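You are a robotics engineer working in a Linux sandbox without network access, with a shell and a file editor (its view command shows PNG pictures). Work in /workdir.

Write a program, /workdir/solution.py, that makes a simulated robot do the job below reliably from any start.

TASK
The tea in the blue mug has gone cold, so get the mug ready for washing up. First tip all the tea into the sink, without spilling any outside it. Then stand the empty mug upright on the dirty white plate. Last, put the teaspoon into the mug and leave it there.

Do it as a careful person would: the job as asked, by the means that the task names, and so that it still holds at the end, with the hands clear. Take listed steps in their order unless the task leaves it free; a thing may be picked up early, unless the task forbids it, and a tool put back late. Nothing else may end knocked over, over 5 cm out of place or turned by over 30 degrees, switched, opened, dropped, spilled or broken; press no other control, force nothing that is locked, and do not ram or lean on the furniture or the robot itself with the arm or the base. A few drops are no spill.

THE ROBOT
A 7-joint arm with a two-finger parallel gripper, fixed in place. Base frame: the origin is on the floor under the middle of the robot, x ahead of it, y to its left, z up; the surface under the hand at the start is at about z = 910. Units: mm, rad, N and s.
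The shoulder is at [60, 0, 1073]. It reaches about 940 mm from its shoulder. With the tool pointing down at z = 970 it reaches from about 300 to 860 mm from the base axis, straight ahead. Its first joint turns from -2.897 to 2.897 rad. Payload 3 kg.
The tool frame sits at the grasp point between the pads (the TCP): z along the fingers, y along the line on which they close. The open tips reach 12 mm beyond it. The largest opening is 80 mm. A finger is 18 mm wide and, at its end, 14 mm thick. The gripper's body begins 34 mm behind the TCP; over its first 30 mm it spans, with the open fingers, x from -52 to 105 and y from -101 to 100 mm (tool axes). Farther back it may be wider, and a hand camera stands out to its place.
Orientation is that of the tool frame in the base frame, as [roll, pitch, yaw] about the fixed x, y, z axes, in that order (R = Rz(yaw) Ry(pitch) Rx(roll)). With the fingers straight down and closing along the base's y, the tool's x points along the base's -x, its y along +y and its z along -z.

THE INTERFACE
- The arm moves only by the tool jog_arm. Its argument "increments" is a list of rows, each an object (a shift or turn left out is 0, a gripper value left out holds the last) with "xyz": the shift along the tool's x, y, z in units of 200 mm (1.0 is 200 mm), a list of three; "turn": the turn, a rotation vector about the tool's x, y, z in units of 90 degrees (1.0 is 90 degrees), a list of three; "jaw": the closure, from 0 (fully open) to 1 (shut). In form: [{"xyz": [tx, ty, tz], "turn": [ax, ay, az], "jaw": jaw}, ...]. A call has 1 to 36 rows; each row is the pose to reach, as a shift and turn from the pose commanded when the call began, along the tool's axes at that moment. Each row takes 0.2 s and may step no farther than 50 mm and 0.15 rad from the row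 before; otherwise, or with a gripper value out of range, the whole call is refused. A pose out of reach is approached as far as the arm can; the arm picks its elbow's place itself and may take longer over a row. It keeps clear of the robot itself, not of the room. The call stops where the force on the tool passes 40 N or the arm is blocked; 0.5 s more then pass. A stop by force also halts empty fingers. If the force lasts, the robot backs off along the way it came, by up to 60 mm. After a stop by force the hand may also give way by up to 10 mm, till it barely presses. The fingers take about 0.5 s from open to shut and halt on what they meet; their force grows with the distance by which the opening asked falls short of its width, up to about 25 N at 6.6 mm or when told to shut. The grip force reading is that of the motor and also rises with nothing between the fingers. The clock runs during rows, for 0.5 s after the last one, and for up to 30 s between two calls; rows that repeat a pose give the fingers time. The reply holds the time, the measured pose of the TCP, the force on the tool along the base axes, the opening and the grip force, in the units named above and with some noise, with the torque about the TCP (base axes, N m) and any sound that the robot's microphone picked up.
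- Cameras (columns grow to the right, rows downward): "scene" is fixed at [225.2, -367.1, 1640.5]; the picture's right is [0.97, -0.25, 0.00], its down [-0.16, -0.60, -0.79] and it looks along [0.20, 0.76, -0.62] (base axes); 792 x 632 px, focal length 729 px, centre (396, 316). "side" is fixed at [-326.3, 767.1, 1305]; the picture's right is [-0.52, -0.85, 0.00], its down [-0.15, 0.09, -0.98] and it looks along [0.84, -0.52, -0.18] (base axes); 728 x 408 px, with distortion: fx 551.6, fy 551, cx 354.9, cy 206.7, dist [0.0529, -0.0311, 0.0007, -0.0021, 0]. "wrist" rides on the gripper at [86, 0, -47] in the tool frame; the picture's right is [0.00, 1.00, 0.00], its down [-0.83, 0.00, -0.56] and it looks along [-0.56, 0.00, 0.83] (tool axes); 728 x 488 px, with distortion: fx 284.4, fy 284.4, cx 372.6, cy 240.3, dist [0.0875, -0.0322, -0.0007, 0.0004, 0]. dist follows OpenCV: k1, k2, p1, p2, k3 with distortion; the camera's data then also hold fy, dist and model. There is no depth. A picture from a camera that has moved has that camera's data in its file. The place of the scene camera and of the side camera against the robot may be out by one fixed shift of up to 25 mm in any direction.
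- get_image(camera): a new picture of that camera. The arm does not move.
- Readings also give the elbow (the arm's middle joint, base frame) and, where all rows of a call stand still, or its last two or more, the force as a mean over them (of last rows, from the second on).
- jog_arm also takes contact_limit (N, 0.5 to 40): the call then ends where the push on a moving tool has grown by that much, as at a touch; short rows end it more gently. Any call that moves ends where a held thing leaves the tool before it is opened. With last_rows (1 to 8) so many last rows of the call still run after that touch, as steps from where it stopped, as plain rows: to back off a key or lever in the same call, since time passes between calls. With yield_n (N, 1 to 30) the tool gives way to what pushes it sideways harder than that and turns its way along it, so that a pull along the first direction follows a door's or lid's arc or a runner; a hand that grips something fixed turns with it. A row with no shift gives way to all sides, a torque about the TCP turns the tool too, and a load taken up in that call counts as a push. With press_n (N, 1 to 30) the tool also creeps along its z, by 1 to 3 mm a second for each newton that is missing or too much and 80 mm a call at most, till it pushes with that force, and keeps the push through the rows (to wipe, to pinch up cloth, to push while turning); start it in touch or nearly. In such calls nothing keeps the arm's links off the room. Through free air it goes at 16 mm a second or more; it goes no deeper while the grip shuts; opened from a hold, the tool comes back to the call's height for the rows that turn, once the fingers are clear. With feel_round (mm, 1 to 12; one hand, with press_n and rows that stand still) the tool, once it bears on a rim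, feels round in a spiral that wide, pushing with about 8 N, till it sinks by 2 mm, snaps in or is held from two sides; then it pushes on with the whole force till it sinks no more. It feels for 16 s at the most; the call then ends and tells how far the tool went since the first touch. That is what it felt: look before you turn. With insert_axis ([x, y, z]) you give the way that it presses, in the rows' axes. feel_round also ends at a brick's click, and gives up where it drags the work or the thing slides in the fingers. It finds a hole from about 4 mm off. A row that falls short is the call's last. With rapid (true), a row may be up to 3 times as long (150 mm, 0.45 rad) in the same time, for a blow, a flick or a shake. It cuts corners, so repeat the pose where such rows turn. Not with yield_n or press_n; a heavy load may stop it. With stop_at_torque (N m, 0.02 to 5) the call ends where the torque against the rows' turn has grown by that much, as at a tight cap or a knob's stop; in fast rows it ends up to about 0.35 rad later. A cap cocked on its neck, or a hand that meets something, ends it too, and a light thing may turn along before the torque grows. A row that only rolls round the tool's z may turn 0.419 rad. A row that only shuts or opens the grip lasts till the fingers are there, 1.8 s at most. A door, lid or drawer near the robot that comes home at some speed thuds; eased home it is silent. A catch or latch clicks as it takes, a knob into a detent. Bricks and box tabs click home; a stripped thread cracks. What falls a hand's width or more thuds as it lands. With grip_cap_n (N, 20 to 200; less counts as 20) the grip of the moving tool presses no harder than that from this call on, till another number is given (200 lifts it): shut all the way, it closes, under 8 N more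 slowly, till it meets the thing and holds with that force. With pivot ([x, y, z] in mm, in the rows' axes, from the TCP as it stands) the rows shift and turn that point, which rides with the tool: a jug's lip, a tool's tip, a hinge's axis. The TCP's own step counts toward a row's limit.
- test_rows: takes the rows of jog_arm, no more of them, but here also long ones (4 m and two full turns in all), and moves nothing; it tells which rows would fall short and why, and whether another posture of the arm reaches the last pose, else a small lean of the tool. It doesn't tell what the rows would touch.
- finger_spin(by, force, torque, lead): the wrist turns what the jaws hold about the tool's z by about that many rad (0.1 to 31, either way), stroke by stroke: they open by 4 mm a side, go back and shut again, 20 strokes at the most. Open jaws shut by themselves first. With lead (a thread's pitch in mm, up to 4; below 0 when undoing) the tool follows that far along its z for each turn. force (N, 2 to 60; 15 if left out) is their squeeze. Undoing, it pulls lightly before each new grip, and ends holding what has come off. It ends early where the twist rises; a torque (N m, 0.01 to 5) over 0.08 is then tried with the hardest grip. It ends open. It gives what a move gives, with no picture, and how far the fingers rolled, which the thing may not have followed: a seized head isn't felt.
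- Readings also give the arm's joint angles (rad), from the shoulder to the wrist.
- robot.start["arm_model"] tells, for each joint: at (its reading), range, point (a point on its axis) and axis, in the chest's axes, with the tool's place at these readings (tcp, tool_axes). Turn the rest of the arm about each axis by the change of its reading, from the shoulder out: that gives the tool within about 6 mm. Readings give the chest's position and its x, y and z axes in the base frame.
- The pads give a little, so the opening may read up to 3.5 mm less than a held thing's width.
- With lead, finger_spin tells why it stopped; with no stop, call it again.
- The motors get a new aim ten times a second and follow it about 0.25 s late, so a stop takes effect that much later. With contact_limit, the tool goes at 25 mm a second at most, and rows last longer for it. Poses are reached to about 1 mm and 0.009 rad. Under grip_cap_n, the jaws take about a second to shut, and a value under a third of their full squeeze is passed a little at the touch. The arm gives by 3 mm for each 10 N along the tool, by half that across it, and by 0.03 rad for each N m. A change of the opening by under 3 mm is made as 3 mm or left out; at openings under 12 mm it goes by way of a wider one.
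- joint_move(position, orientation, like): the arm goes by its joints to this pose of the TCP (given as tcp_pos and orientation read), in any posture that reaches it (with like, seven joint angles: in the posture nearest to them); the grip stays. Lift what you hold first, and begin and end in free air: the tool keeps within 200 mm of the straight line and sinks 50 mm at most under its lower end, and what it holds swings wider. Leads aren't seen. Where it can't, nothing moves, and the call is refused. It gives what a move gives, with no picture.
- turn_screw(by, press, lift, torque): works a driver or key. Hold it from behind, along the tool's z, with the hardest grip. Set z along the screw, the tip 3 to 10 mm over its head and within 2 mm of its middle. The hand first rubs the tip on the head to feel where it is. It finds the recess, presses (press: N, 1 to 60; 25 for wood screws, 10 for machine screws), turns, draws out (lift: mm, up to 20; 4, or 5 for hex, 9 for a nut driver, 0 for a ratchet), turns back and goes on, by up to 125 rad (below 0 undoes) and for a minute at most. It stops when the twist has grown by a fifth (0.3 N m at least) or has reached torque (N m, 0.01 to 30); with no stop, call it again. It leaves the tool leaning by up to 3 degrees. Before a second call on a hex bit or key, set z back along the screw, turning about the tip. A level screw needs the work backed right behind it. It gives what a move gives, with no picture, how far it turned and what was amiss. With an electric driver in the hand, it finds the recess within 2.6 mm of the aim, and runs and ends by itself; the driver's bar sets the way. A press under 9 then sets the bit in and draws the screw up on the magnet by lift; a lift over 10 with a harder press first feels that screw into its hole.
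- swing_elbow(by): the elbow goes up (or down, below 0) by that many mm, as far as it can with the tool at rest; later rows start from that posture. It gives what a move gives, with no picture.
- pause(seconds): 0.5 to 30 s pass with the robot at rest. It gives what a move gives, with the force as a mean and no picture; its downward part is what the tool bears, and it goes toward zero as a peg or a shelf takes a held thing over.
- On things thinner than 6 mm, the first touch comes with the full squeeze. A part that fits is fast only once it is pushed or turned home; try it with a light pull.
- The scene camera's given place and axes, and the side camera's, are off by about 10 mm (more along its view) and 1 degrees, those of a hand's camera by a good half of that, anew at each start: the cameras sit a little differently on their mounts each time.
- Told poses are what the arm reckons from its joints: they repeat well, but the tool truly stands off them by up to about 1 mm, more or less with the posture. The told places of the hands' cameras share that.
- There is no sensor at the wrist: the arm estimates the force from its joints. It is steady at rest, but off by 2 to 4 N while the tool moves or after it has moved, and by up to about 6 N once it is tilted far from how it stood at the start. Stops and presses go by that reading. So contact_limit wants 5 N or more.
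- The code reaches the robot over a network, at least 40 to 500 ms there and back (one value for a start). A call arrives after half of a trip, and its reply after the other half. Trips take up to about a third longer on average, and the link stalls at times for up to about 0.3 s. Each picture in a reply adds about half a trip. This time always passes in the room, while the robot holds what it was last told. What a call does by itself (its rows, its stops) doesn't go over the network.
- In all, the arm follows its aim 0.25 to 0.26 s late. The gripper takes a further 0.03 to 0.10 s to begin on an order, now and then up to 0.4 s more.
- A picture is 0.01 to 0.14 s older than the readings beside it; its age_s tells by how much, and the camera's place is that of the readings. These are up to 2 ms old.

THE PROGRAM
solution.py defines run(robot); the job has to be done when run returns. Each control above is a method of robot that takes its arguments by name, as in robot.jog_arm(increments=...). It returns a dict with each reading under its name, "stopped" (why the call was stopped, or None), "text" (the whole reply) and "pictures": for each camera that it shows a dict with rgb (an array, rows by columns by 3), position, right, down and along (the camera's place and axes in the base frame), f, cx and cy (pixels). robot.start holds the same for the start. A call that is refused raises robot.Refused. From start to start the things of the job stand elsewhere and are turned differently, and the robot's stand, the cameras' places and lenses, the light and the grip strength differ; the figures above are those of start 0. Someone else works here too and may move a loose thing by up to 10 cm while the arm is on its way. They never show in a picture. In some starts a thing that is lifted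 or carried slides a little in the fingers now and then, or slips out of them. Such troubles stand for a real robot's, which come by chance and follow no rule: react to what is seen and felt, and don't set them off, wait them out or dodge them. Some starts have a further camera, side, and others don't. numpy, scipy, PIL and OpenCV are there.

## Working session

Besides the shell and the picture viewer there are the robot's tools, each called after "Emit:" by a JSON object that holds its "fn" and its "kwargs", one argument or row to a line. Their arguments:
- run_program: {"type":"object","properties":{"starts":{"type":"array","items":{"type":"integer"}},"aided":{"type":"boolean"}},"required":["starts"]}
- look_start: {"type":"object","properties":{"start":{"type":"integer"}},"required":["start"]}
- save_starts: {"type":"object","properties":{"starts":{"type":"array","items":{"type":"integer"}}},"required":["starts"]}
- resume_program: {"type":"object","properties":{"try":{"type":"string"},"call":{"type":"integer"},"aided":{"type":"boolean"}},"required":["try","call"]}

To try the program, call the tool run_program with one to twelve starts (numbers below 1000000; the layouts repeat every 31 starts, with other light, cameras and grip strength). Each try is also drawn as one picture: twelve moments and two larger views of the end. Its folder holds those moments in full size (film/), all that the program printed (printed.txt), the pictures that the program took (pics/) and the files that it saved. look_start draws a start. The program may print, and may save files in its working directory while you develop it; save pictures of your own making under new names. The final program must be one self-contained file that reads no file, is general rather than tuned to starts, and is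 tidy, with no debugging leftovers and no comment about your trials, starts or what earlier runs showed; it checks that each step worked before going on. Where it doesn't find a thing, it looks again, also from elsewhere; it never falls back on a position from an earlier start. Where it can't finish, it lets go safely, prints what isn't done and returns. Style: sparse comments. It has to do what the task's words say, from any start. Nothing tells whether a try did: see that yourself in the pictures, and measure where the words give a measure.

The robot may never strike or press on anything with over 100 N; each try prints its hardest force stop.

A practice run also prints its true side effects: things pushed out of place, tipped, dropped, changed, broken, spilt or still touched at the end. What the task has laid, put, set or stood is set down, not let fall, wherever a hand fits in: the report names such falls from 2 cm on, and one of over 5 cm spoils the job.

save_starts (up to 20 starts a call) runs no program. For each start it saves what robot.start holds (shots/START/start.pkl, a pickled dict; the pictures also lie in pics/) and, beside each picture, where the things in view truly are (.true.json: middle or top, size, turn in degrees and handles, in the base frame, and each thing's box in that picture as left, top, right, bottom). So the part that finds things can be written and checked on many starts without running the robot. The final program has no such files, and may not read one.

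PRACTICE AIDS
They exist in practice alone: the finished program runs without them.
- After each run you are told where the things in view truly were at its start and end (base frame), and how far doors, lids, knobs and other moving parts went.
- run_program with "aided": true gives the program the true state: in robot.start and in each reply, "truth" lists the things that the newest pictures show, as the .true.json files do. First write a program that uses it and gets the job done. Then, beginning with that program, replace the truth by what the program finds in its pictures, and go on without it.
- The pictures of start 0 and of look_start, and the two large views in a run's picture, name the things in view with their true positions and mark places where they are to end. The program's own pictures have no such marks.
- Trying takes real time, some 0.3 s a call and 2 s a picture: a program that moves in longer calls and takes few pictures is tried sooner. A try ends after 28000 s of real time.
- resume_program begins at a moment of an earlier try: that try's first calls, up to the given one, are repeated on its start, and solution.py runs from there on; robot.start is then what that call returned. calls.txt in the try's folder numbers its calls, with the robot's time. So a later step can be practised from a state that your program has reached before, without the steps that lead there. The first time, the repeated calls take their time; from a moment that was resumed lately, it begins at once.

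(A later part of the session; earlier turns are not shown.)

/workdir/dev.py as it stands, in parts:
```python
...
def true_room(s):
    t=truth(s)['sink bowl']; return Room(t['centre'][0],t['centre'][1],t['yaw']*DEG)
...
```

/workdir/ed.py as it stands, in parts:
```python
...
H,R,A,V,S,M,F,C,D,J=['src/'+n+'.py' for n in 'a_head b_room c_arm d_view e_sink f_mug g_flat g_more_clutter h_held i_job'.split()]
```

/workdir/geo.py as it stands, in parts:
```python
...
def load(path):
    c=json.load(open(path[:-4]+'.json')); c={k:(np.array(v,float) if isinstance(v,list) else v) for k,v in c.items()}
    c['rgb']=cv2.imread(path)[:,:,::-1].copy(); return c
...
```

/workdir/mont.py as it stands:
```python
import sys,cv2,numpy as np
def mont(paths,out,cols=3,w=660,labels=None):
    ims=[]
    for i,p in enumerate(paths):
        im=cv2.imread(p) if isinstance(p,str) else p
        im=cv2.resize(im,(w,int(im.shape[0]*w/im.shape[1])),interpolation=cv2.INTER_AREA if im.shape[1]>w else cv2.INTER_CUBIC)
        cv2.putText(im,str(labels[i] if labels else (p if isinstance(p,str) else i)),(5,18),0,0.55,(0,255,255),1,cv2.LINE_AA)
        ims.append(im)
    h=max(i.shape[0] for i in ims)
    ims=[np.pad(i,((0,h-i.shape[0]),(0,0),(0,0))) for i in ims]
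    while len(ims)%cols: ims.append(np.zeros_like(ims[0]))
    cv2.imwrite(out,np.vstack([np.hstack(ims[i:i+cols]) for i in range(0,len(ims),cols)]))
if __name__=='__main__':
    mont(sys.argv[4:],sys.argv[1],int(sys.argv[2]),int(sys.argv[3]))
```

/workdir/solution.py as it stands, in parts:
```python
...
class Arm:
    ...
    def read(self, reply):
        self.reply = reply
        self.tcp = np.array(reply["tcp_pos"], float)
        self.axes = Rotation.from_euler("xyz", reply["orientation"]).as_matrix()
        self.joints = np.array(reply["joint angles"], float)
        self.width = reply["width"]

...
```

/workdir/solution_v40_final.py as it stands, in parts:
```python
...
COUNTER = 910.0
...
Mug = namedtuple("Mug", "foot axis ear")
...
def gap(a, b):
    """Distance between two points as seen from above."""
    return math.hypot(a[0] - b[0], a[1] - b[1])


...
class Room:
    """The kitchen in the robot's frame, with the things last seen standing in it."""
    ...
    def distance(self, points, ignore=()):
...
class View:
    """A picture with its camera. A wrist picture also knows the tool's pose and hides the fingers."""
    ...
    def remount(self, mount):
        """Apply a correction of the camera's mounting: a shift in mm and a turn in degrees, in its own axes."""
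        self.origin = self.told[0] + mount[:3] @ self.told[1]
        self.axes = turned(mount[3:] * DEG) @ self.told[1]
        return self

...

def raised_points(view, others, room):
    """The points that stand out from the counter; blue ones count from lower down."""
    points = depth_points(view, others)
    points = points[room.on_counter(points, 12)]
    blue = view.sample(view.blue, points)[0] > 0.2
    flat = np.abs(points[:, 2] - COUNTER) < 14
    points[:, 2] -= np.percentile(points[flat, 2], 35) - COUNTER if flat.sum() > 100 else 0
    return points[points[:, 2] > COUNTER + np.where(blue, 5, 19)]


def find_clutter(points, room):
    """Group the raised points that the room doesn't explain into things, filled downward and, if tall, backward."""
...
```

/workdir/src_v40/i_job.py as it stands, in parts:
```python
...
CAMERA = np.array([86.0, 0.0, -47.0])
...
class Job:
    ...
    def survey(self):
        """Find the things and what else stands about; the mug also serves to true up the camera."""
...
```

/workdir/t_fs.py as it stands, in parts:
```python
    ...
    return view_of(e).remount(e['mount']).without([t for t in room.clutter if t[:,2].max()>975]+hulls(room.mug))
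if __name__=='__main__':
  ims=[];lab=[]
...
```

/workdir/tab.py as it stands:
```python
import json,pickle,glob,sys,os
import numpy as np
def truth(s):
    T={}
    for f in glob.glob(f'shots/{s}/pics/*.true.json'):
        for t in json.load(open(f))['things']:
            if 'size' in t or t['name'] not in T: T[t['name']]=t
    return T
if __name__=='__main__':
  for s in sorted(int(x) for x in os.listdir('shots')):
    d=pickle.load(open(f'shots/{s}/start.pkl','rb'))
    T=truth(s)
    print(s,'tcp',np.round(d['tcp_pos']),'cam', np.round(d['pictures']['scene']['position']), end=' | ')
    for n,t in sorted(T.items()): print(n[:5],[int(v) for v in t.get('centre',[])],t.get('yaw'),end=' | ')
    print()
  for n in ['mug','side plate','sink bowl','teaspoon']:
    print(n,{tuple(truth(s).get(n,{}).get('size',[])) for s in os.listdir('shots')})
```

```bash
cd /workdir && sed -n 1423,1927p solution.py
```

```text
    # ---- the mug

    def mug_grips(self, mug):
        """Grips on the wall, from above, that keep the ear out of the way of fingers, camera and tea."""
        options = []
        for yaw in np.arange(0, 360, 10) * DEG:
            axes = pointing_down(yaw)
            ear = bearing(axes.T @ mug.ear) / DEG % 360
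            pose = mug.foot + (MUG_RADIUS - MUG_WALL / 2) * axes[:, 1] + UP * (MUG_HEIGHT - GRIP_DEPTH), axes
            self.room.mug = None
            room_left = self.arm.clearance([pose, shifted(pose, 60 * UP)])
            self.room.mug = mug
            if room_left > 6 and not (40 < ear < 140 or 190 < ear < 285):
                cost = self.arm.effort(pose) + 0.2 * abs(wrap(self.arm.wrist_roll(pose)) - 1.0)
                cost += max(16 - room_left, 0) / 5
                cost += 1.5 * (ear > 325 or ear < 40) + 0.4 * (ear > 190) + 0.3 * (ear < 150 or 180 < ear < 295)
                options.append(Option(cost, [shifted(pose, 62 * UP)], pose))
        return options

    def close_in_on_mug(self):
        """Bring the open fingers over the mug's wall, looking on the way; the grip, or None if it has moved."""
        arm, room, planned = self.arm, self.room, self.room.mug
        grips = self.mug_grips(planned)
        if not grips:
            room.mug = None
            raise NoWay("the mug")
        grip = self.choose(grips, "the mug")[0].detail
        for rise in (119, 62):
            plan = arm.route(shifted(grip, UP * rise + room.mug.foot - planned.foot))
            if plan:
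                self.drive(plan.legs)
                stayed = self.spot_mug([self.look()])
                if room.mug is None:
                    raise Failure("the mug is not where it was")
                if not stayed:
                    return None
        foot, mount, support = fit_mount(self.mug_views, room.mug.foot, [self.mount])
        if support > 0.55:
            self.mount, room.mug = mount, room.mug._replace(foot=foot)
        return plan and shifted(grip, room.mug.foot - planned.foot)

    def take_mug(self):
        arm, room = self.arm, self.room
        arm.grip(MUG_OPENING)
        for _ in range(5):
            grip = self.close_in_on_mug()
            if grip:
                break
        else:
            raise Failure("the mug doesn't stay in one place")
        self.drive([straight(arm.pose, grip)], step=8, contact_limit=8)
        self.gripped = in_tool(room.mug, arm.pose)
        seen, support = held_mug(self.look(), self.gripped)
        if support < 0.55 or np.linalg.norm(seen.foot - self.gripped.foot) > 16:
            raise Failure("the mug's wall is not between the fingers")
        arm.grip(0)
        if not 3.5 < arm.width < 8.5:
            raise Failure("the fingers didn't close on the mug's wall")
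        self.gripped = self.gripped._replace(foot=self.gripped.foot * [1, 0, 1] - [0, MUG_RADIUS - MUG_WALL / 2, 0])
        self.first_seen = held_mug(self.look(), self.gripped)[0]
        self.hold(self.gripped)
        room.mug, self.mug_views = None, []
        self.drive([straight(arm.pose, shifted(arm.pose, UP * CARRY_HEIGHT))], step=10)
        self.check_mug()

    def follow_mug(self):
        """Note how the mug sits in the fingers now: the picture, and whether it has slid."""
        self.check_hold()
        view = self.look()
        seen, support = held_mug(view, self.gripped)
        sunk, swivel = seen.foot[2] - self.first_seen.foot[2], angle_between(seen.axis, self.first_seen.axis)
        slid = support > 0.5 and (sunk > 8 or swivel > 8 * DEG)
        if slid:
            self.hold(seen)
        return view, slid

    def check_mug(self):
        view, slid = self.follow_mug()
        if slid:
            raise Slip("the mug slid in the fingers")
        return view

    def carry_mug(self, plan):
        """Go in short stretches and look at the mug after each; gives the last picture."""
        for leg in plan.legs:
            parts = 1 + int(steps_needed(leg, 120, 1.0))
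            for k in range(parts):
                self.drive([lambda u: leg((k + u) / parts)], step=32 if self.emptied else 24, turn=0.1)
                view = self.check_mug()
        return view

    def tilting(self, x, y, way):
        """The tool's pose for each tilt, such that the lip stays low over one spot of the basin."""
        toward, mug = heading(self.room.yaw + way * DEG), self.held
        side = heading(235 * DEG)
        lip = mug.foot + MUG_HEIGHT * mug.axis + MUG_RADIUS * side
        upright = pointing_down(bearing(toward) + bearing(side))

        def pose(tilt):
            axes = turned(np.cross(UP, toward) * tilt) @ upright
            height = np.interp(tilt / DEG, [0, 30, 60, 80, 105], [MUG_HEIGHT + CARRY_HEIGHT, 85, 50, 55, 95])
            return self.room.world([x, y, height]) - axes @ lip, axes

        return pose

    def pour(self):
        arm = self.arm
        for spot in POURS:
            pose = self.tilting(*spot)
            plan = arm.route(pose(0))
            whole = plan and arm.extend(plan._replace(clearance=math.inf), lambda u: pose(u * FULL_TILT))
            if whole and whole.clearance > 8:
                break
        else:
            raise NoWay("the sink")
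        self.carry_mug(plan)
        try:
            self.drive([lambda u: pose(u * FULL_TILT)], step=20, turn=0.06)
            arm.wait(2)
            self.follow_mug()
            self.emptied = in_room(self.held, arm.pose).axis[2] < -0.1
            self.pours += self.emptied
        finally:
            tilt = angle_between(arm.axes[:, 2], -UP)
            arm.move([lambda u: pose((1 - u) * tilt)])
        self.check_mug()
        if not self.emptied:
            raise Failure("the mug wasn't tipped far enough")

    def standing_pose(self, foot, yaw):
        """The tool's pose in which the held mug stands upright on this spot."""
        axes = pointing_down(yaw)
        axes = turned(swing(axes @ self.held.axis, UP)) @ axes
        return foot - axes @ self.held.foot, axes

    def plate_settings(self):
        room, options = self.room, []
        toward_spoon = unit(at_height(spoon_point(room.spoon, 40) - room.plate, 0)) if room.spoon else np.zeros(3)
        for yaw in np.arange(0, 360, 10) * DEG:
            pose = self.standing_pose(room.plate + UP * PLATE_FLOOR, yaw)
            ear = pose[1] @ self.held.ear
            room_left = self.arm.clearance([pose, shifted(pose, 40 * UP)], ("plate", "counter"), MUG_OPENING)
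            if room_left > 5:
                cost = self.arm.effort(pose) + max(20 - room_left, 0) / 5
                cost += 1.5 * max(ear @ toward_spoon, 0) + 1.5 * max(-ear @ unit(at_height(room.plate, 0)), 0)
                options.append(Option(cost, [shifted(pose, 34 * UP)]))
        return options

    def spot_plate_under_mug(self, view):
        """Look for the plate past the held mug, whose shadow can pass for a rim; if in doubt, also from aside."""
        arm, start, views = self.arm, self.arm.pose, self.unblocked([view])
        for x, y in ((50, -70), (-60, -70), (70, 20)):
            if self.spot_plate(views, 0.67):
                return True
            aside = shifted(start, start[1] @ [x, y, -25])
            plan = self.room.on_counter(in_room(self.held, aside).foot, MUG_RADIUS) and arm.route(aside)
            if plan:
                views += self.unblocked([self.carry_mug(plan)])
        return self.spot_plate(views)

    def stand_mug(self):
        arm, room, doubted = self.arm, self.room, False
        for _ in range(5):
            plate = room.plate
            option, plan = self.choose(self.plate_settings(), "the plate")
            if not self.spot_plate_under_mug(self.carry_mug(plan)):
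                self.rest_mug(plate, ASIDE)
                room.plate = None
                raise Failure("the plate is not where it was")
            if gap(room.plate, plate) > 8:
                continue
            if gap(arm.tcp, option.poses[0][0]) > 8:
                self.carry_mug(self.choose([option], "the plate")[1])
            self.drive([straight(arm.pose, shifted(option.poses[0], room.plate - plate - 16 * UP))], step=10)
            lowered = self.touch_down(28)
            if lowered and (abs(lowered - 18) < 5 or doubted):
                return self.release_mug()
            doubted = True
            self.drive([straight(arm.pose, option.poses[0])], step=10)
            self.check_mug()
        raise Failure("the mug doesn't come to stand on the plate")

    def release_mug(self):
        mug = in_room(self.held, self.arm.pose)
        self.room.mug = Mug(mug.foot, UP, unit(at_height(mug.ear, 0)))
        self.arm.grip(MUG_OPENING)
        self.hold(None)
        self.withdraw(62 * UP)
        self.spot_mug([self.look()])
        self.room.mug = self.room.mug or mug

    def free_places(self, radius, near, apart=0.0):
        """Bare spots of the counter, first those that lie this far from near."""
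        room, places = self.room, self.counter_places(20)
        clear = room.distance(places + 8 * UP, ("counter",)) > radius + 8
        places = places[room.on_bare_counter(places, radius) & clear]
        return places[np.argsort([abs(gap(place, near) - apart) for place in places])]

    def rest_mug(self, near, apart=0.0):
        """Stand the held mug on a bare spot where it can be gripped anew."""
        arm, options = self.arm, []
        self.withdraw(UP * max(COUNTER + CARRY_HEIGHT - in_room(self.held, arm.pose).foot[2], 12))
        yaw = yaw_and_lean(arm.axes)[0]
        for place, turn in itertools.product(self.free_places(MUG_RADIUS + 6, near, apart), (0, 0.6, -0.6)):
            pose = self.standing_pose(place, yaw + turn)
            regrip = at_height(pose[0], COUNTER + MUG_HEIGHT - GRIP_DEPTH), pose[1]
            if arm.clearance([pose, regrip], ("counter",)) > 12:
                cost = abs(gap(place, near) - apart) / 50 + abs(turn) + arm.discomfort(pose)
                options.append(Option(cost, [shifted(pose, UP * CARRY_HEIGHT)]))
            if len(options) == 150:
                break
        self.drive(self.choose(options, "a bare spot")[1].legs, step=24, turn=0.1)
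        if self.touch_down(CARRY_HEIGHT + 20) is None or not self.holding():
            raise Failure("the mug doesn't come to stand on the counter")
        self.release_mug()

    # ---- the spoon

    def find_spoon(self):
        """Look closely where the spoon was, then wherever an overview suggests."""
        room, best = self.room, Sighting(None, 0)

        def guesses():
            yield room.spoon
            yield from (one.spoon for one in self.sight_spoon(self.overview(), 0.18))

        for guess in filter(None, guesses()):
            with contextlib.suppress(NoWay):
                seen = self.look_at_spoon(guess)
                twice = seen.spoon and best.spoon and gap(seen.spoon.end, best.spoon.end) < 15
                best = max(best, seen, key=lambda one: one.score)
                if best.score > (0.3 if twice else 0.38):
                    break
        room.spoon = best.spoon if best.score > 0.28 else None
        if room.spoon is None:
            self.plate_crowded |= self.along is not None and not self.plate_cleared
            raise Failure("the spoon is not found")

    def look_at_spoon(self, guess):
        """Look down on the guess, and once more if the spoon seems to lie off to a side."""
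        for _ in range(2):
            middle = at_height(spoon_point(guess, 70), COUNTER)
            seen = self.sight_spoon([self.look_down_on(middle, (240, 205, 170))], 0.15, middle)[0]
            if seen.spoon is None or gap(spoon_point(seen.spoon, 70), middle) < 40:
                return seen
            guess = seen.spoon
        return Sighting(None, 0)

    def under_spoon(self):
        """What the fingertips may touch as they go down to the spoon."""
        return ("counter", "spoon") + ("plate",) * self.room.over_plate(self.room.spoon)

    def spoon_grips(self, spoon):
        """Grips on the handle, with the hand leaning back and the bowl before the camera."""
        arm, options = self.arm, []
        for grip in map(SpoonGrip._make, itertools.product((42, 34, 50), (40, 50, 25, 12), (32, 22))):
            pose = spoon_pose(spoon, grip)
            room_left = arm.clearance([pose, shifted(pose, 32 * UP)], self.under_spoon(), grip.opening)
            if room_left > 6 and self.room.on_bare_counter(pose[0], grip.opening / 2 + 14):
                cost = abs(grip.along - 42) / 16 + abs(grip.pitch - 40) / 25 + 0.8 * (grip.opening < 30)
                cost += max(14 - room_left, 0) / 3 + arm.effort(pose)
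                options.append(Option(cost, [shifted(pose, 32 * UP), pose], grip))
        return options

    def drags(self, spoon):
        """Shifts that bring the spoon into the open, each with its cost, the best first."""
        room, line, under, found = self.room, spoon_line(spoon), self.under_spoon(), []
        for way, length in itertools.product(np.arange(0, 360, 20) * DEG, (60, 90, 120)):
            by = length * heading(way)
            swept = np.vstack([line + share * by for share in (0.25, 0.5, 0.75)])
            bumps = any(room.distance(swept, ignore).min() < min(room.distance(line, ignore).min(), 12) - 2
                        for ignore in (under, under + ("plate",)))
            climbs = room.over_plate(spoon) and gap(spoon_point(spoon, 114) + by, room.plate) > PLATE_RADIUS - 35
            if not bumps and not climbs and room.on_counter(line + by, 45).all():
                grips = [spoon_pose(Spoon(spoon.end + by, spoon.axis), SpoonGrip(42, pitch, 32)) for pitch in (40, 20)]
                free = min(max(self.arm.clearance([pose], under, 32) for pose in grips), 14,
                           room.distance(line + by, under).min() - 15, 14 * room.on_bare_counter(grips[0][0], 36))
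                found.append((length / 60 - free / 4, by))
        return sorted(found, key=lambda pair: pair[0])

    def draw_out_spoon(self):
        """Press the shut fingertips on the spoon, best in its bowl, and draw it to where it can be gripped."""
        arm, room, options = self.arm, self.room, []
        arm.grip(0)
        drags = self.drags(room.spoon)[:3]
        for along, pitch, yaw in itertools.product((114, 70), (0, 20, 35, 50), np.arange(0, 360, 20) * DEG):
            axes = pointing_down(yaw, pitch * DEG)
            pose = spoon_point(room.spoon, along) + 10 * UP - axes @ [-9 * bool(pitch), 0, 12], axes
            room_left = arm.clearance([pose, shifted(pose, 35 * UP)], self.under_spoon())
            for cost, by in drags if room_left > 0 else []:
                cost += arm.effort(pose) + max(14 - room_left, 0) / 3 + 1.5 * (along < 100) + pitch / 50
                options.append(Option(cost, [shifted(pose, 35 * UP), pose, shifted(pose, by)], by))
        option, plan = self.choose(options, "the spoon", touch=self.under_spoon())
        self.drive(plan.legs)
        self.missed.append(room.spoon.end)
        depth = 42 + room.spoon.end[2] - COUNTER
        if (self.touch_down(depth + 1) or depth) < depth:
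            arm.shift(option.detail, step=6, press_n=6)
            room.spoon = room.spoon._replace(end=room.spoon.end + option.detail)

    def close_in_on_spoon(self):
        """Bring the open fingers over the spoon, looking on the way; the grip, or None if it lies elsewhere now."""
        arm, room, planned = self.arm, self.room, self.room.spoon
        arm.grip(22)
        try:
            grip = self.choose(self.spoon_grips(planned), "the spoon", touch=self.under_spoon())[0].detail
        except NoWay:
            if self.on_plate and room.over_plate(planned):
                self.plate_crowded = True
                raise
            return self.draw_out_spoon()
        arm.grip(grip.opening)
        if room.over_plate(planned):
            self.go(shifted(spoon_pose(planned, grip), 32 * UP))
            return grip
        for rise in (90, 32):
            plan = arm.route(shifted(spoon_pose(room.spoon, grip), rise * UP))
            if plan:
                self.drive(plan.legs)
                seen = self.sight_spoon([self.look()], 0.26, spoon_point(planned, 70))[0].spoon
                if seen is None:
                    self.missed.append(planned.end)
                    return None
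                room.spoon = seen
                if gap(seen.end, planned.end) > 14 or angle_between(seen.axis, planned.axis) > 8 * DEG:
                    return None
        return plan and grip

    def take_spoon(self):
        arm, room = self.arm, self.room
        for _ in range(4):
            self.find_spoon()
            grip = self.close_in_on_spoon()
            if grip:
                break
            self.withdraw(60 * UP)
        else:
            raise Failure("the spoon can't be gripped where it lies")
        self.drive([straight(arm.pose, shifted(spoon_pose(room.spoon, grip), 18 * UP))], step=10)
        lowered = self.touch_down(26)
        if not room.over_plate(room.spoon) and (lowered is None or lowered < 11):
            raise Failure("the fingers didn't reach the counter beside the spoon")
        arm.shift(UP)
        arm.grip(0)
        if not 0.6 < arm.width < 10:
            self.missed.append(room.spoon.end)
            raise Failure("the fingers didn't close on the spoon's handle")
        axis = unit(at_height(arm.axes[:, 0], 0))
        level = room.spoon.end[2] + np.interp(grip.along, SPOON_SHAPE[:, 0], SPOON_SHAPE[:, 2])
        self.gripped = in_tool(Spoon(at_height(arm.tcp - grip.along * axis, level), axis), arm.pose)
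        self.along = grip.along
        self.hold(self.gripped)
        room.spoon, self.missed = None, []
        self.withdraw(40 * UP)
        self.follow_spoon(self.look())
        if not self.hang_spoon():
            self.back_out()
            self.hang_spoon()

    def hanging_pose(self, tip, yaw):
        """The tool's pose in which the held spoon hangs bowl down, with its tip at this point."""
        axes = pointing_down(yaw, bearing(self.held.axis[::2]) + SPOON_LEAN - math.pi / 2)
        return tip - axes @ spoon_point(self.held, SPOON_LENGTH), axes

    def hang_spoon(self):
        """Turn the bowl down before the spoon is carried anywhere; False if there is no room for that here."""
        arm = self.arm
        for height, turn, ahead in itertools.product((30, 75, 120), (0, 0.7, -0.7, 1.3), (35, -5)):
            yaw = yaw_and_lean(arm.axes)[0] + turn
            tip = at_height(arm.tcp + ahead * heading(yaw), COUNTER + height)
            plan = arm.direct(arm.here(), self.hanging_pose(tip, yaw))
            if plan and plan.clearance > 10 and plan.strain < strain(arm.joints) + 0.5:
                self.drive(plan.legs)
                return True
        return False

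    def follow_spoon(self, view):
        """Note how the spoon sits in the fingers now; True if its tip is about where it was."""
        self.check_hold()
        seen, score = held_spoon(view, self.gripped, self.along)
        if score < 0.2 or np.linalg.norm(spoon_point(seen, SPOON_LENGTH) - spoon_point(self.held, SPOON_LENGTH)) < 8:
            return True
        self.hold(seen)
        return False

    def insertions(self):
        """Poses with the spoon's tip over the mug's opening and at its floor."""
        arm, mug, options = self.arm, self.room.mug, []
        for yaw in np.arange(0, 360, 15) * DEG:
            top = self.hanging_pose(mug.foot + UP * (MUG_HEIGHT + 25), yaw)
            low = self.hanging_pose(mug.foot + 12 * heading(yaw) + UP * (MUG_FLOOR + 4), yaw)
            room_left = arm.clearance([top, low], ("mug", "plate", "counter"))
            if room_left > 4:
                cost = arm.effort(top) + arm.discomfort(low) + max(14 - room_left, 0) / 5
                options.append(Option(cost + 0.4 * abs(wrap(yaw - bearing(-mug.foot))), [top, low]))
        return options

    def put_in_spoon(self):
        arm, room, mug = self.arm, self.room, self.room.mug
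        for _ in range(5):
            option, plan = self.choose(self.insertions(), "the mug's opening", touch=("mug", "plate", "counter"))
            self.drive(plan.legs, step=36)
            view = self.look()
            if self.follow_spoon(view):
                break
        else:
            raise Failure("the spoon doesn't keep still in the fingers")
        match = rim_match(view.without(spoon_hulls(in_room(self.held, arm.pose))), mug)
        if match is not None and match < 0.12 and not self.mug_doubted:
            self.mug_doubted = True
            raise Failure("the mug doesn't show where it was left")
        top, low = option.poses
        arm.move([straight(arm.pose, low)], step=8, contact_limit=7)
        self.check_hold()
        if arm.tcp[2] > low[0][2] + 30:
            self.withdraw(top[0] - arm.tcp)
            raise Failure("the spoon didn't go down into the mug")
        spoon = in_room(self.held, arm.pose)
        arm.grip(22)
        self.hold(None)
        self.withdraw(-60 * arm.axes[:, 2])
        room.spoon = Spoon(mug.foot + 55 * unit(at_height(-spoon.axis, 0)) + 135 * UP, spoon.axis)

    def lay_spoon(self):
        """Lay the held spoon on a bare spot."""
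        arm, room, options = self.arm, self.room, []
        grip = SpoonGrip(self.along, np.clip(bearing(self.held.axis[::2]) / DEG, 0, 35), 24)
        for place, yaw in itertools.product(self.free_places(15, arm.tcp)[:200:3], np.arange(0, 360, 30) * DEG):
            spoon = Spoon(place - 70 * heading(yaw), heading(yaw))
            line, pose = spoon_line(spoon), spoon_pose(spoon, grip)
            free = room.distance(line, ("counter",)).min()
            if free > 15 and room.on_counter(line, 50).all() and arm.clearance([pose], ("counter",), 24, NO_LOAD) > 8:
                cost = gap(place, arm.tcp) / 100 + arm.effort(pose) + max(40 - free, 0) / 10
                options.append(Option(cost, [shifted(pose, 45 * UP)], spoon))
        option, plan = self.choose(options, "a bare spot")
        self.drive(plan.legs, step=30)
        if self.touch_down(55) is None:
            raise Failure("the spoon doesn't come to lie on the counter")
        arm.shift(UP)
        arm.grip(24)
        self.hold(None)
        room.spoon = option.detail
        self.withdraw(60 * UP)

    # ---- after a setback

    def clear_plate(self):
        """Where the spoon may have fallen beside the mug, set the mug aside and lay the spoon on the counter."""
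        room, self.on_plate = self.room, False
        if gap(room.mug.foot, room.plate) < PLATE_RADIUS:
            self.take_mug()
            self.rest_mug(room.plate, ASIDE)
            room.spoon, self.missed = room.spoon or Spoon(room.plate - 70 * heading(0), heading(0)), []
        with contextlib.suppress(Failure):
            self.find_spoon()
        if room.spoon and room.over_plate(room.spoon):
            self.take_spoon()
            self.lay_spoon()
        self.plate_crowded, self.plate_cleared = False, True

    def free_hand(self):
        """Set down what is held, or note where it fell, and lift the empty hand."""
        arm, room = self.arm, self.room
        if room is None:
            return
        if self.holding() and isinstance(self.held, Mug):
            return self.rest_mug(in_room(self.held, arm.pose).foot)
        if self.holding():
            self.ease_arm()
            return self.lay_spoon()
        lost = self.held and in_room(self.held, arm.pose)
        self.hold(None)
        if arm.width > 0.6 and arm.reply["gripper_force"] > 10:
            arm.grip(min(arm.width + 28, 80))
        self.rise_to(135)
        if isinstance(lost, Mug) and room.on_counter(lost.foot):
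            room.mug = Mug(at_height(lost.foot, COUNTER), UP, unit(at_height(lost.ear, 0)))
        if isinstance(lost, Spoon):
            axis = unit(at_height(lost.axis, 0))
            room.spoon = Spoon(at_height(spoon_point(lost, SPOON_LENGTH), COUNTER) - SPOON_LENGTH * axis, axis)
        self.ease_arm()

    def ease_arm(self):
        """Get out of a tight spot, and out of a strained posture."""
        self.back_out()
        if strain(self.arm.joints) > 0.6:
            self.rise_to(260)
            self.arm.unwind()


def run(robot):
    job = Job(robot)
    for _ in range(TRIES):
        try:
            job.free_hand()
            job.work()
            return
        except (Failure, robot.Refused) as trouble:
            print(f"Setback: {trouble}")
            job.snags += not isinstance(trouble, Slip)
    try:
        job.free_hand()
    except (Failure, robot.Refused) as trouble:
        print(f"The hand could not be freed: {trouble}")
    print("Not done: " + "; ".join(job.undone()))
```

```bash
cd /workdir && ls runs/045_start223 | head; ls runs/045_start223/pics | head -30; head -70 runs/045_start223/calls.txt | cut -c1-200; cat debug.py; cat t_plan.py
```

```text
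calls.txt
film
film.png
pics
printed.txt
solution.py
000_scene.json
000_scene.png
000_side.json
000_side.png
000_wrist.json
000_wrist.png
002_wrist.json
002_wrist.png
005_wrist.json
005_wrist.png
008_wrist.json
008_wrist.png
011_wrist.json
011_wrist.png
013_wrist.json
013_wrist.png
016_wrist.json
016_wrist.png
018_wrist.json
018_wrist.png
021_wrist.json
021_wrist.png
023_wrist.json
023_wrist.png
025_wrist.json
025_wrist.png
029_wrist.json
029_wrist.png
032_wrist.json
032_wrist.png
1 1.9 s jog_arm
2 2.5 s get_image
3 8.8 s jog_arm
4 9.2 s get_image
5 16.3 s jog_arm
6 16.7 s get_image
7 22.0 s jog_arm
8 22.4 s get_image
9 26.9 s jog_arm
10 27.3 s get_image
11 28.8 s jog_arm
12 29.2 s get_image
13 31.1 s jog_arm
14 31.4 s get_image
15 34.2 s jog_arm
16 34.5 s get_image
17 36.1 s jog_arm
18 36.5 s get_image
19 38.2 s jog_arm
20 38.6 s get_image
21 58.9 s jog_arm
22 62.5 s jog_arm
23 62.8 s get_image
24 64.7 s jog_arm
25 65.0 s get_image
26 71.5 s jog_arm
27 71.9 s get_image
28 75.3 s jog_arm
29 75.6 s get_image
30 78.6 s jog_arm
31 79.0 s get_image
32 83.9 s jog_arm
33 84.3 s get_image
34 89.0 s jog_arm
35 89.3 s get_image
36 93.9 s jog_arm
37 94.3 s get_image
38 99.2 s jog_arm
39 99.6 s get_image
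40 104.2 s jog_arm
41 104.5 s get_image
42 111.8 s jog_arm
43 117.4 s jog_arm
44 120.3 s pause
45 120.6 s get_image
46 127.6 s jog_arm
47 128.0 s get_image
48 131.1 s jog_arm
49 134.8 s jog_arm
50 139.5 s jog_arm
51 141.4 s jog_arm
52 143.5 s jog_arm
53 143.8 s get_image
54 145.9 s jog_arm
55 147.7 s jog_arm
56 148.1 s get_image
57 152.9 s jog_arm
58 153.2 s get_image
59 156.5 s jog_arm
60 156.8 s get_image
61 160.4 s jog_arm
62 160.8 s get_image
63 163.3 s jog_arm
64 164.8 s jog_arm
65 169.6 s jog_arm
66 171.5 s jog_arm
67 173.6 s jog_arm
68 173.9 s get_image
69 176.0 s jog_arm
70 177.7 s jog_arm


import pickle, time, sys
np.set_printoptions(precision=1, suppress=True)
LOG = []
_look = Job.look
def look(self):
    r = self.robot.get_image(camera="wrist")
    f = sys._getframe(1); tag = f.f_code.co_name + '<' + f.f_back.f_code.co_name
    LOG.append(dict(tag=tag, cam='wrist', tool=self.arm.pose, width=self.arm.width, truth=r.get('truth'), clock=self.arm.reply['clock'],
                    mount=self.mount, held=self.held, gripped=self.gripped, along=self.along, joints=self.arm.joints,
                    room=self.room and (self.room.origin, self.room.yaw, self.room.mug and tuple(self.room.mug), self.room.plate, self.room.spoon and tuple(self.room.spoon))))
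    for k in ('held', 'gripped'):
        LOG[-1][k] = LOG[-1][k] and tuple(LOG[-1][k])
    pickle.dump(LOG, open('log.pkl', 'wb'))
    if self.surveyed and not hasattr(self, 'saved'):
        self.saved = pickle.dump(self.room.clutter, open('clutter.pkl', 'wb'))
    return View(r["pictures"]["wrist"], self.arm.pose, self.arm.width).remount(self.mount)
Job.look = look
TRACE = open('trace.txt', 'w')
def say(*a): print(len(LOG), *a, file=TRACE, flush=True)
def trace(name, fmt):
    f = globals()[name]
    def g(*a, **k):
        r = f(*a, **k); say('   ', name, fmt(r, a)); return r
    globals()[name] = g
trace('fit_room', lambda r, a: f'{r[0].origin} {r[1]:.2f}')
trace('fit_mount', lambda r, a: f'{r[0]} {r[1]} {r[2]:.2f}')
trace('standing_mug', lambda r, a: f'{r[0]} {r[1]:.2f}')
trace('find_plate', lambda r, a: f'{r[0]} {r[1]:.2f}')
trace('find_spoons', lambda r, a: ' '.join(f'{s.end + 70 * s.axis} {bearing(s.axis) / DEG:.0f} {c:.2f};' for s, c in r[:2]))
trace('held_mug', lambda r, a: f'{r[0].foot - a[1].foot} {r[0].axis[:2] / DEG} {r[1]:.2f} w{a[0].opening}')
trace('held_spoon', lambda r, a: f'{spoon_point(r[0], 140) - spoon_point(a[1], 140)} {r[1]:.2f} w{a[0].opening}')
trace('rim_match', lambda r, a: f'{r}')
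trace('leaning_spoon', lambda r, a: f'{r[1]:.2f}')
def method(name, fmt=None):
    f = getattr(Job, name)
    def g(self, *a, **k):
        t = time.time()
        if not fmt: say(name, 't', self.arm.reply['clock'])
        try:
            r = f(self, *a, **k)
        except Failure as e:
            say(' FAIL in', name, e, 'tcp', self.room and self.room.local(self.arm.tcp), 'w', self.arm.width); raise
        if fmt: say('  ', name, fmt(self, r, a), '%.0fs' % (time.time() - t))
        return r
    setattr(Job, name, g)
for n in 'survey search take_mug pour stand_mug inspect take_spoon find_spoon put_in_spoon lay_spoon draw_out_spoon rest_mug free_hand overview'.split(): method(n)
method('choose', lambda s, r, a: f'{a[1]} n={len(a[0])} cost {r[0].cost:.1f} legs {len(r[1].legs)} clear {r[1].clearance:.0f} strain {r[1].strain:.1f} ' + (str(r[0].detail) if isinstance(r[0].detail, SpoonGrip) else ''))
method('touch_down', lambda s, r, a: f'{r} z {s.arm.tcp[2]}')
_job_init = Job.__init__
def job_init(self, robot):
    if 'arm_model' in robot.start:
        pickle.dump({k: robot.start[k] for k in ('arm_model', 'chest position')}, open('model.pkl', 'wb'))
    elif 'STATE' in globals():
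        pickle.dump(STATE['model'], open('model.pkl', 'wb'))
    _job_init(self, robot)
Job.__init__ = job_init
_move = Arm.move
def move(self, legs, **k):
    ok = _move(self, legs, **k)
    if not ok and ('40 N' in str(self.reply['stopped']) or not ('contact_limit' in k and self.reply['stopped'])):
        say('   SHORT', k, 'goal', legs[-1](1)[0], 'tcp', self.tcp, self.joints.round(2).tolist(), '|', ' / '.join(l for l in self.reply['text'].split('\n') if ':' not in l[:16] or 'stop' in l or 'short' in l)[:400])
    return ok
Arm.move = move
_unwind = Arm.unwind
def unwind(self):
    before = self.joints.round(2).tolist(); _unwind(self); say('   UNWIND', before, self.joints.round(2).tolist(), self.reply['stopped'], self.reply['clock'])
Arm.unwind = unwind
from dev import *
exec(open('/workdir/src/i_job.py').read())
def job_at(run,k):
    L=load_run(run); e=L[k-1]
    model=pickle.load(open(f'runs/{run}/model.pkl','rb'))
    class R: pass
    r=R(); r.start=dict(model,tcp_pos=e['tool'][0],orientation=Rotation.from_matrix(e['tool'][1]).as_euler('xyz'),width=e['width']); r.start['joint angles']=e['joints']
    j=Job(r); o,yaw,mug,plate,spoon=e['room']
    room=j.arm.room=Room(o[0],o[1],yaw); room.mug=mug and Mug(*mug); room.plate=plate; room.spoon=spoon and Spoon(*spoon); room.set_clutter(pickle.load(open(f'runs/{run}/clutter.pkl','rb')))
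    j.mount=e['mount']; j.along=e['along']
    kind=lambda t: t and (Mug if len(t)==3 else Spoon)(*t)
    j.gripped=kind(e['gripped']); j.hold(kind(e['held']))
    return j,view_of(e).remount(e['mount'])
```

```bash
cd /workdir && cat > replay.py <<'EOF'
"""Replay survey from saved pics of a final-build run."""
import sys, json, glob, numpy as np
from PIL import Image
exec(open(sys.argv[2] if len(sys.argv)>2 else 'solution.py').read())
run=sys.argv[1]
print(open(f'runs/{run}/pics/008_wrist.json').read())
EOF
python replay.py 045_start223; sed -n 484,576p solution.py; cat dev.py | head -60
```

```text
{"position": [327.1, -194.9, 1256.8], "right": [0.3453, 0.9385, 0.0008], "down": [0.7734, -0.2851, 0.5661], "along": [0.5315, -0.1948, -0.8243], "f": 284.4, "cx": 372.6, "cy": 240.3, "fy": 284.4, "dist": [0.0875, -0.0322, -0.0007, 0.0004, 0], "model": "radial", "age_s": 0.027}
# ---------------------------------------------------------------- pictures

class View:
    """A picture with its camera. A wrist picture also knows the tool's pose and hides the fingers."""

    def __init__(self, picture, tool=None, opening=0.0):
        self.rgb = np.asarray(picture["rgb"], np.float32)
        self.origin = np.array(picture["position"], float)
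        self.axes = np.array([picture[k] for k in ("right", "down", "along")], float)
        self.told = self.origin, self.axes
        self.focal = np.array([picture["f"], picture.get("fy", picture["f"])], float)
        self.centre = np.array([picture["cx"], picture["cy"]], float)
        self.lens = np.array(picture.get("dist", np.zeros(5)), float)
        self.tool, self.opening = tool, opening
        self.open = np.ones(self.rgb.shape[:2], np.float32)
        if tool is not None:
            self.hide_fingers()
        self.make_maps()

    def remount(self, mount):
        """Apply a correction of the camera's mounting: a shift in mm and a turn in degrees, in its own axes."""
        self.origin = self.told[0] + mount[:3] @ self.told[1]
        self.axes = turned(mount[3:] * DEG) @ self.told[1]
        return self

    def make_maps(self):
        smooth = cv2.GaussianBlur(self.rgb, (0, 0), 0.8)
        level = smooth.mean(2)
        plain = (np.ptp(smooth, axis=2) < 0.4 * level) & (level > np.median(level)) & (level < 240)
        cast = np.median(smooth[plain] / level[plain][:, None], axis=0) if plain.sum() > 500 else np.ones(3)
        red, green, blue = np.moveaxis(smooth / cast, 2, 0).astype(np.float32)
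        self.light = np.log(level + 8)
        self.blue = (blue - red) / (blue + red + 10)
        self.red = (red - green) / (red + green + 16)

    def hide(self, points, margin):
        pixels = self.project(points).reshape(-1, 2)
        pixels = pixels[pixels[:, 0] > -1e3]
        if len(pixels) > 2:
            outline = cv2.convexHull(np.round(pixels).astype(np.int32))
            cv2.fillConvexPoly(self.open, outline, 0)
            cv2.polylines(self.open, [outline], True, 0, 2 * margin)

    def without(self, things):
        """A copy in which these things, each given by its points, are hidden too."""
        view = copy.copy(self)
        view.open = self.open.copy()
        for points in things:
            view.hide(points, 4)
        return view

    def hide_fingers(self):
        tcp, axes = self.tool
        half = self.opening / 2
        for sign in (-1, 1):
            tip = grid([-9, 9], sign * (half + np.array([0, 13])), [-8, 12])
            root = grid([-11, 11], sign * (half + np.array([8, 27])), [-38])
            self.hide(tcp + tip @ axes.T, 9)
            self.hide(tcp + np.vstack([tip[:, :, 0].reshape(-1, 3), root.reshape(-1, 3)]) @ axes.T, 9)

    def project(self, points):
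        seen = (np.asarray(points, float) - self.origin) @ self.axes.T
        depth = np.maximum(seen[..., 2], 1e-3)
        x, y = np.clip(seen[..., 0] / depth, -9, 9), np.clip(seen[..., 1] / depth, -9, 9)
        k1, k2, p1, p2, k3 = self.lens
        square = x * x + y * y
        r2 = np.minimum(square, 2.4)
        scale = 1 + r2 * (k1 + r2 * (k2 + r2 * k3))
        bent = np.stack([x * scale + 2 * p1 * x * y + p2 * (r2 + 2 * x * x),
                         y * scale + 2 * p2 * x * y + p1 * (r2 + 2 * y * y)], -1)
        return np.where(((seen[..., 2] > 1) & (square < 9))[..., None], self.centre + self.focal * bent, -1e4)

    def pick(self, image, pixels):
        flat = pixels.reshape(-1, 2).astype(np.float32)
        padded = np.pad(flat, ((0, -len(flat) % 1024), (0, 0))).reshape(-1, 1024, 2)
        values = cv2.remap(image, padded[..., 0], padded[..., 1], cv2.INTER_LINEAR, borderMode=cv2.BORDER_REPLICATE)
        return values.reshape(-1)[:len(flat)].reshape(pixels.shape[:-1])

    def visible(self, pixels):
        inside = ((pixels > 1) & (pixels < np.array(self.open.shape[::-1]) - 2)).all(-1)
        return inside & (self.pick(self.open, pixels) > 0.99)

    def sample(self, image, points):
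        """The image's values at these points of the room, and whether each is in sight."""
        pixels = self.project(points)
        return self.pick(image, pixels), self.visible(pixels)


def slope(image, sigma):
    """Gradient per cell, as the last axis."""
    return np.stack([ndimage.gaussian_filter(image, sigma, order=order) for order in ((1, 0), (0, 1))], -1)


import glob,pickle,json,os,time,sys
exec(''.join(open(f).read() for f in sorted(glob.glob('/workdir/src/[a-h]_*.py'))))
from tab import truth
from mont import mont
np.set_printoptions(precision=1,suppress=True,linewidth=170)
def start_views(s):
    d=pickle.load(open(f'/workdir/shots/{s}/start.pkl','rb'))
    tool=(np.array(d['tcp_pos']),Rotation.from_euler('xyz',d['orientation']).as_matrix())
    return {k:View(p,tool if k=='wrist' else None,d['width']) for k,p in d['pictures'].items()}
def true_room(s):
    t=truth(s)['sink bowl']; return Room(t['centre'][0],t['centre'][1],t['yaw']*DEG)
def load_run(run):
    """list of dict(tag,view,truth,...)"""
    log=pickle.load(open(f'/workdir/runs/{run}/log.pkl','rb'))
    files=sorted(f for f in glob.glob(f'/workdir/runs/{run}/pics/*.png') if not os.path.basename(f).startswith('000'))
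    assert len(files)==len(log),(run,len(files),len(log))
    for e,f in zip(log,files):
        e['file']=f; e['run']=run
    return log
def view_of(e):
    p=json.load(open(e['file'][:-4]+'.json')); p['rgb']=cv2.imread(e['file'])[:,:,::-1]
    return View(p,e['tool'] if e['cam']=='wrist' else None,e['width'])
def room_of(run): return true_room(int(run.split('start')[1])%31)
def thing(e,name):
    room=room_of(e['run'])
    for t in e['truth'] or []:
        if t['name']==name and (name!='mug' or room.local(t['centre'])[0]>-260): return t
def runs(*prefixes): return [os.path.basename(r) for p in prefixes for r in sorted(glob.glob(f'/workdir/runs/{p}_start*')) if os.path.exists(r+'/log.pkl')]
def true_mug(e):
    m=thing(e,'mug')
    if not m: return None
    u=heading(m['yaw']*DEG); return Mug(np.array(m['centre'])-19*u-UP*47.4,UP,u)
```

```bash
cd /workdir && cat > replay.py <<'EOF'
"""Replay the survey from saved pics of a final-build run."""
from dev import *
exec(open('/workdir/src/i_job.py').read())
def views_of(run):
    out=[]
    for f in sorted(glob.glob(f'runs/{run}/pics/*_wrist.png'))[1:]:
        p=json.load(open(f[:-4]+'.json')); p['rgb']=cv2.imread(f)[:,:,::-1]
        cam=np.array([p['right'],p['down'],p['along']])
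        local=np.array([[0,1,0],[-0.8290,0,-0.5592],[-0.5592,0,0.8290]])
        axes=Rotation.from_matrix(cam.T@local).as_matrix()
        out.append((f,p,(np.array(p['position'])-axes@CAMERA,axes)))
    return out
def replay(run,first=2):
    s=int(run.split('start')[1]); vs=views_of(run)
    model=pickle.load(open(f'shots/{s%31}/start.pkl','rb'))
    class R: pass
    r=R(); r.start=model
    j=Job(r); j.arm.room=true_room(s%31)
    it=iter(vs[first:])
    def look():
        f,p,tool=next(it); j.arm.tcp,j.arm.axes=tool
        return View(p,tool,0).remount(j.mount)
    j.look=look; j.go=lambda pose: None
    j.survey()
    return j,vs
if __name__=='__main__':
    j,vs=replay(sys.argv[1])
    room=j.room
    print('mug',room.mug,'plate',room.plate,room.local(room.plate),'spoon',room.spoon,'mount',j.mount)
    for t in room.clutter:
        l=room.local(t); print(len(t),l.min(0),l.max(0),'to plate',np.linalg.norm((t-room.plate)[:,:2],axis=1).min())
    pickle.dump((room.clutter,room.plate),open('v/clutter.pkl','wb'))
EOF
python replay.py 045_start223
```

```text
mug Mug(foot=array([ 174.4, -402.8,  910. ]), axis=array([0., 0., 1.]), ear=array([-0.6, -0.8,  0. ])) plate [ 226.6 -617.8  910. ] [593.7 -86.    0. ] spoon Spoon(end=array([ 475.6, -573.3,  910. ]), axis=array([-0.6,  0.8,  0. ])) mount [-5.2 -1.4 10.8  0.7  0.7  0.3]
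2176 [ 750.  -277.7    0. ] [ 831.3 -146.8  115.7] to plate 187.52442462933746
6679 [749.5 -37.3   0. ] [862.7  79.6 192.9] to plate 175.63282127762795
756 [ 580.  -164.9    6.2] [ 587.2 -104.8  222.9] to plate 19.924732883232302
3144 [582.9 135.6   0. ] [671.4 234.7 121. ] to plate 221.74117775256724
1086 [342.7  85.6   0. ] [590.2 142.2  40.1] to plate 191.33771817321943
6706 [413.2 188.3   0.1] [505.1 301.5 225.7] to plate 302.1112873619419
```

```bash
cd /workdir && cat > t_ghost.py <<'EOF'
from replay import *
import replay, multiprocessing as mp
def one(run):
    out=f'v/ghost/{run}.pkl'
    if os.path.exists(out): return
    got=[]
    orig=replay.__dict__['raised_points']
    def rp(view,others,room):
        p=orig(view,others,room); got.append(p); return p
    replay.__dict__['raised_points']=rp
    try:
        # survey starts at the first picture taken at the first lookout
        s=int(run.split('start')[1]); room=true_room(s%31); vs=views_of(run)
        first=next(k for k,(f,p,t) in enumerate(vs) if np.linalg.norm(room.local(t[0])-[170,-220,300])<45 and k+1<len(vs) and np.linalg.norm(room.local(vs[k+1][2][0])-[170,-90,250])<45)
        j,_=replay.replay(run,first)
        r=j.room
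        pickle.dump(dict(points=got,origin=r.origin,yaw=r.yaw,mug=tuple(r.mug),plate=r.plate,first=first,mount=j.mount),open(out,'wb'))
    except Exception as e:
        print(run,'ERR',repr(e))
    finally:
        replay.__dict__['raised_points']=orig
if __name__=='__main__':
    os.makedirs('v/ghost',exist_ok=True)
    rs=[os.path.basename(r) for p in ('045','044','042','038','037','036','032','031','024') for r in sorted(glob.glob(f'runs/{p}_start*'))]
    with mp.Pool(2) as pool: pool.map(one,rs,1)
EOF
OMP_NUM_THREADS=1 OPENBLAS_NUM_THREADS=1 timeout 570 python t_ghost.py; ls v/ghost | wc -l
```

```text
42
```

```bash
cd /workdir && OMP_NUM_THREADS=1 OPENBLAS_NUM_THREADS=1 timeout 575 python t_ghost.py; ls v/ghost | wc -l
```

```text
92
```

```bash
cd /workdir && OMP_NUM_THREADS=1 OPENBLAS_NUM_THREADS=1 timeout 575 python t_ghost.py; ls v/ghost | wc -l
```

```text
105
```

```bash
cd /workdir && cat > t_ghost2.py <<'EOF'
from dev import *
import re
def items(run):
    pass
rows=[]
import matplotlib; 
EOF
python -c "import matplotlib; print(matplotlib.__version__)"; cat > t_ghost2.py <<'EOF'
from dev import *
def load(f):
    d=pickle.load(open(f,'rb')); room=Room(*d['origin'][:2],d['yaw']); room.mug=Mug(*d['mug']); room.plate=d['plate']
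    return d,room
KNOWN={'carton':(809,3,70),'tin':(629,183,70),'liquid':(459,223,60),'brush':(470,117,140)}
if __name__=='__main__':
  for f in sorted(glob.glob('v/ghost/*.pkl')):
    d,room=load(f); pts=np.vstack(d['points'])
    things=find_clutter(pts,room)
    raw=pts[room.distance(pts,("counter","clutter"))>15]; raw=raw[cKDTree(raw).query_ball_point(raw,8,return_length=True)>14]
    out=[]
    for t in things:
        l=room.local(t); c=(l.min(0)+l.max(0))/2
        n=(cKDTree(t[:,:2]).query(raw[:,:2])[0]<4).sum()
        if any(gap(c,k[:2])<k[2] for k in KNOWN.values()) and n>300: continue
        if c[0]>680 and c[1]<-100 and n>300 and l[:,2].max()<150: continue
        out.append(f'[{l[:,0].min():.0f}..{l[:,0].max():.0f},{l[:,1].min():.0f}..{l[:,1].max():.0f},h{l[:,2].max():.0f} n{n} dplate {np.linalg.norm((t-room.plate)[:,:2],axis=1).min():.0f}]')
    if out: print(os.path.basename(f)[:-4],len(things),*out)
EOF
python t_ghost2.py
```

```text
024_start100 5 [-22..134,-230..-223,h12 n275 dplate 474]
024_start103 6 [-12..112,-230..-223,h8 n201 dplate 534]
032_start124 5 [-1..119,-230..-223,h10 n216 dplate 452]
037_start154 6 [365..372,286..346,h191 n14 dplate 485]
042_start175 6 [283..290,-71..-11,h194 n8 dplate 281]
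044_start182 6 [-12..126,-227..-223,h7 n255 dplate 458]
044_start185 6 [4..170,-230..-223,h14 n352 dplate 399]
045_start223 6 [580..587,-165..-105,h223 n26 dplate 20]Traceback (most recent call last):
  File "<string>", line 1, in <module>
    import matplotlib; print(matplotlib.__version__)
    ^^^^^^^^^^^^^^^^^
ModuleNotFoundError: No module named 'matplotlib'
```

```bash
cd /workdir && cat > t_ghost3.py <<'EOF'
from t_ghost2 import *
from collections import defaultdict
N=defaultdict(list); H=defaultdict(list)
for f in sorted(glob.glob('v/ghost/*.pkl')):
    d,room=load(f); pts=np.vstack(d['points'])
    for tag,p in (('all',pts),('high',pts[pts[:,2]>COUNTER+45])):
        things=find_clutter(p,room)
        raw=p[room.distance(p,("counter","clutter"))>15]; raw=raw[cKDTree(raw).query_ball_point(raw,8,return_length=True)>14]
        for t in things:
            l=room.local(t); c=(l.min(0)+l.max(0))/2
            n=(cKDTree(t[:,:2]).query(raw[:,:2])[0]<4).sum()
            name=min(KNOWN,key=lambda k:gap(c,KNOWN[k][:2])/KNOWN[k][2])
            if gap(c,KNOWN[name][:2])>KNOWN[name][2]: name='jug' if c[0]>680 else 'other'
            N[tag,name].append(int(n)); H[tag,name].append(int(l[:,2].max()))
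for k in sorted(N): print(k,len(N[k]),sorted(N[k])[:8],'heights',sorted(H[k])[:3],sorted(H[k])[-5:])
EOF
python t_ghost3.py; cat ed.py; grep -n "def find_clutter" -A16 src/g_more_clutter.py
```

```text
('all', 'brush') 105 [1266, 1268, 1353, 1678, 1710, 1752, 1793, 1795] heights [36, 37, 37] [124, 124, 125, 127, 268]
('all', 'carton') 105 [3142, 3183, 3189, 3194, 3207, 3217, 3219, 3325] heights [192, 192, 192] [213, 214, 215, 216, 216]
('all', 'jug') 105 [1272, 1281, 1318, 1331, 1340, 1343, 1355, 1385] heights [107, 109, 109] [119, 120, 121, 121, 122]
('all', 'liquid') 105 [3523, 3616, 3648, 3666, 3682, 3699, 3734, 3789] heights [223, 224, 224] [232, 233, 233, 234, 235]
('all', 'other') 8 [8, 14, 26, 201, 216, 255, 275, 352] heights [7, 8, 9] [12, 14, 191, 194, 222]
('all', 'tin') 66 [2449, 2729, 2751, 2784, 2811, 2839, 2840, 2889] heights [115, 116, 116] [124, 124, 125, 126, 126]
('high', 'brush') 1 [15] heights [268] [268]
('high', 'carton') 105 [2044, 2308, 2378, 2450, 2464, 2511, 2513, 2571] heights [192, 192, 192] [213, 214, 215, 216, 216]
('high', 'jug') 119 [217, 225, 246, 249, 272, 298, 333, 386] heights [84, 90, 90] [121, 121, 122, 154, 167]
('high', 'liquid') 105 [3059, 3134, 3190, 3196, 3203, 3204, 3250, 3348] heights [223, 224, 224] [232, 233, 233, 234, 235]
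('high', 'other') 3 [8, 14, 26] heights [191, 194, 222] [191, 194, 222]
('high', 'tin') 105 [2058, 2248, 2285, 2337, 2365, 2374, 2389, 2394] heights [115, 116, 116] [125, 125, 126, 126, 127]
def sub(f,a,b):
    s=open(f).read(); assert s.count(a)==1,(f,a,s.count(a)); open(f,'w').write(s.replace(a,b))
H,R,A,V,S,M,F,C,D,J=['src/'+n+'.py' for n in 'a_head b_room c_arm d_view e_sink f_mug g_flat g_more_clutter h_held i_job'.split()]
44:def find_clutter(points, room):
45-    """Group the raised points that the room doesn't explain into things, filled downward and, if tall, backward."""
46-    points = points[room.distance(points, ("counter", "clutter")) > 15]
47-    points = points[cKDTree(points).query_ball_point(points, 8, return_length=True) > 14]
48-    tall = points[points[:, 2] > COUNTER + 150]
49-    points = np.vstack([points] + [tall + depth * room.axes[:, 1] for depth in range(7, 57, 7)])
50-    corner = room.origin[:2] - 1500
51-    tops = np.zeros((600, 600))
52-    np.maximum.at(tops, tuple(np.clip(np.round((points[:, :2] - corner) / 5).astype(int), 0, 599).T), points[:, 2])
53-    labels, count = ndimage.label(ndimage.binary_dilation(tops > 0))
54-    groups = [np.argwhere((labels == k + 1) & (tops > 0)) for k in range(count)]
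55-    return [np.array([(*(corner + 5 * cell), z) for cell in cells for z in np.arange(tops[tuple(cell)], COUNTER, -8)])
56-            for cells in groups if len(cells) >= 20]
```

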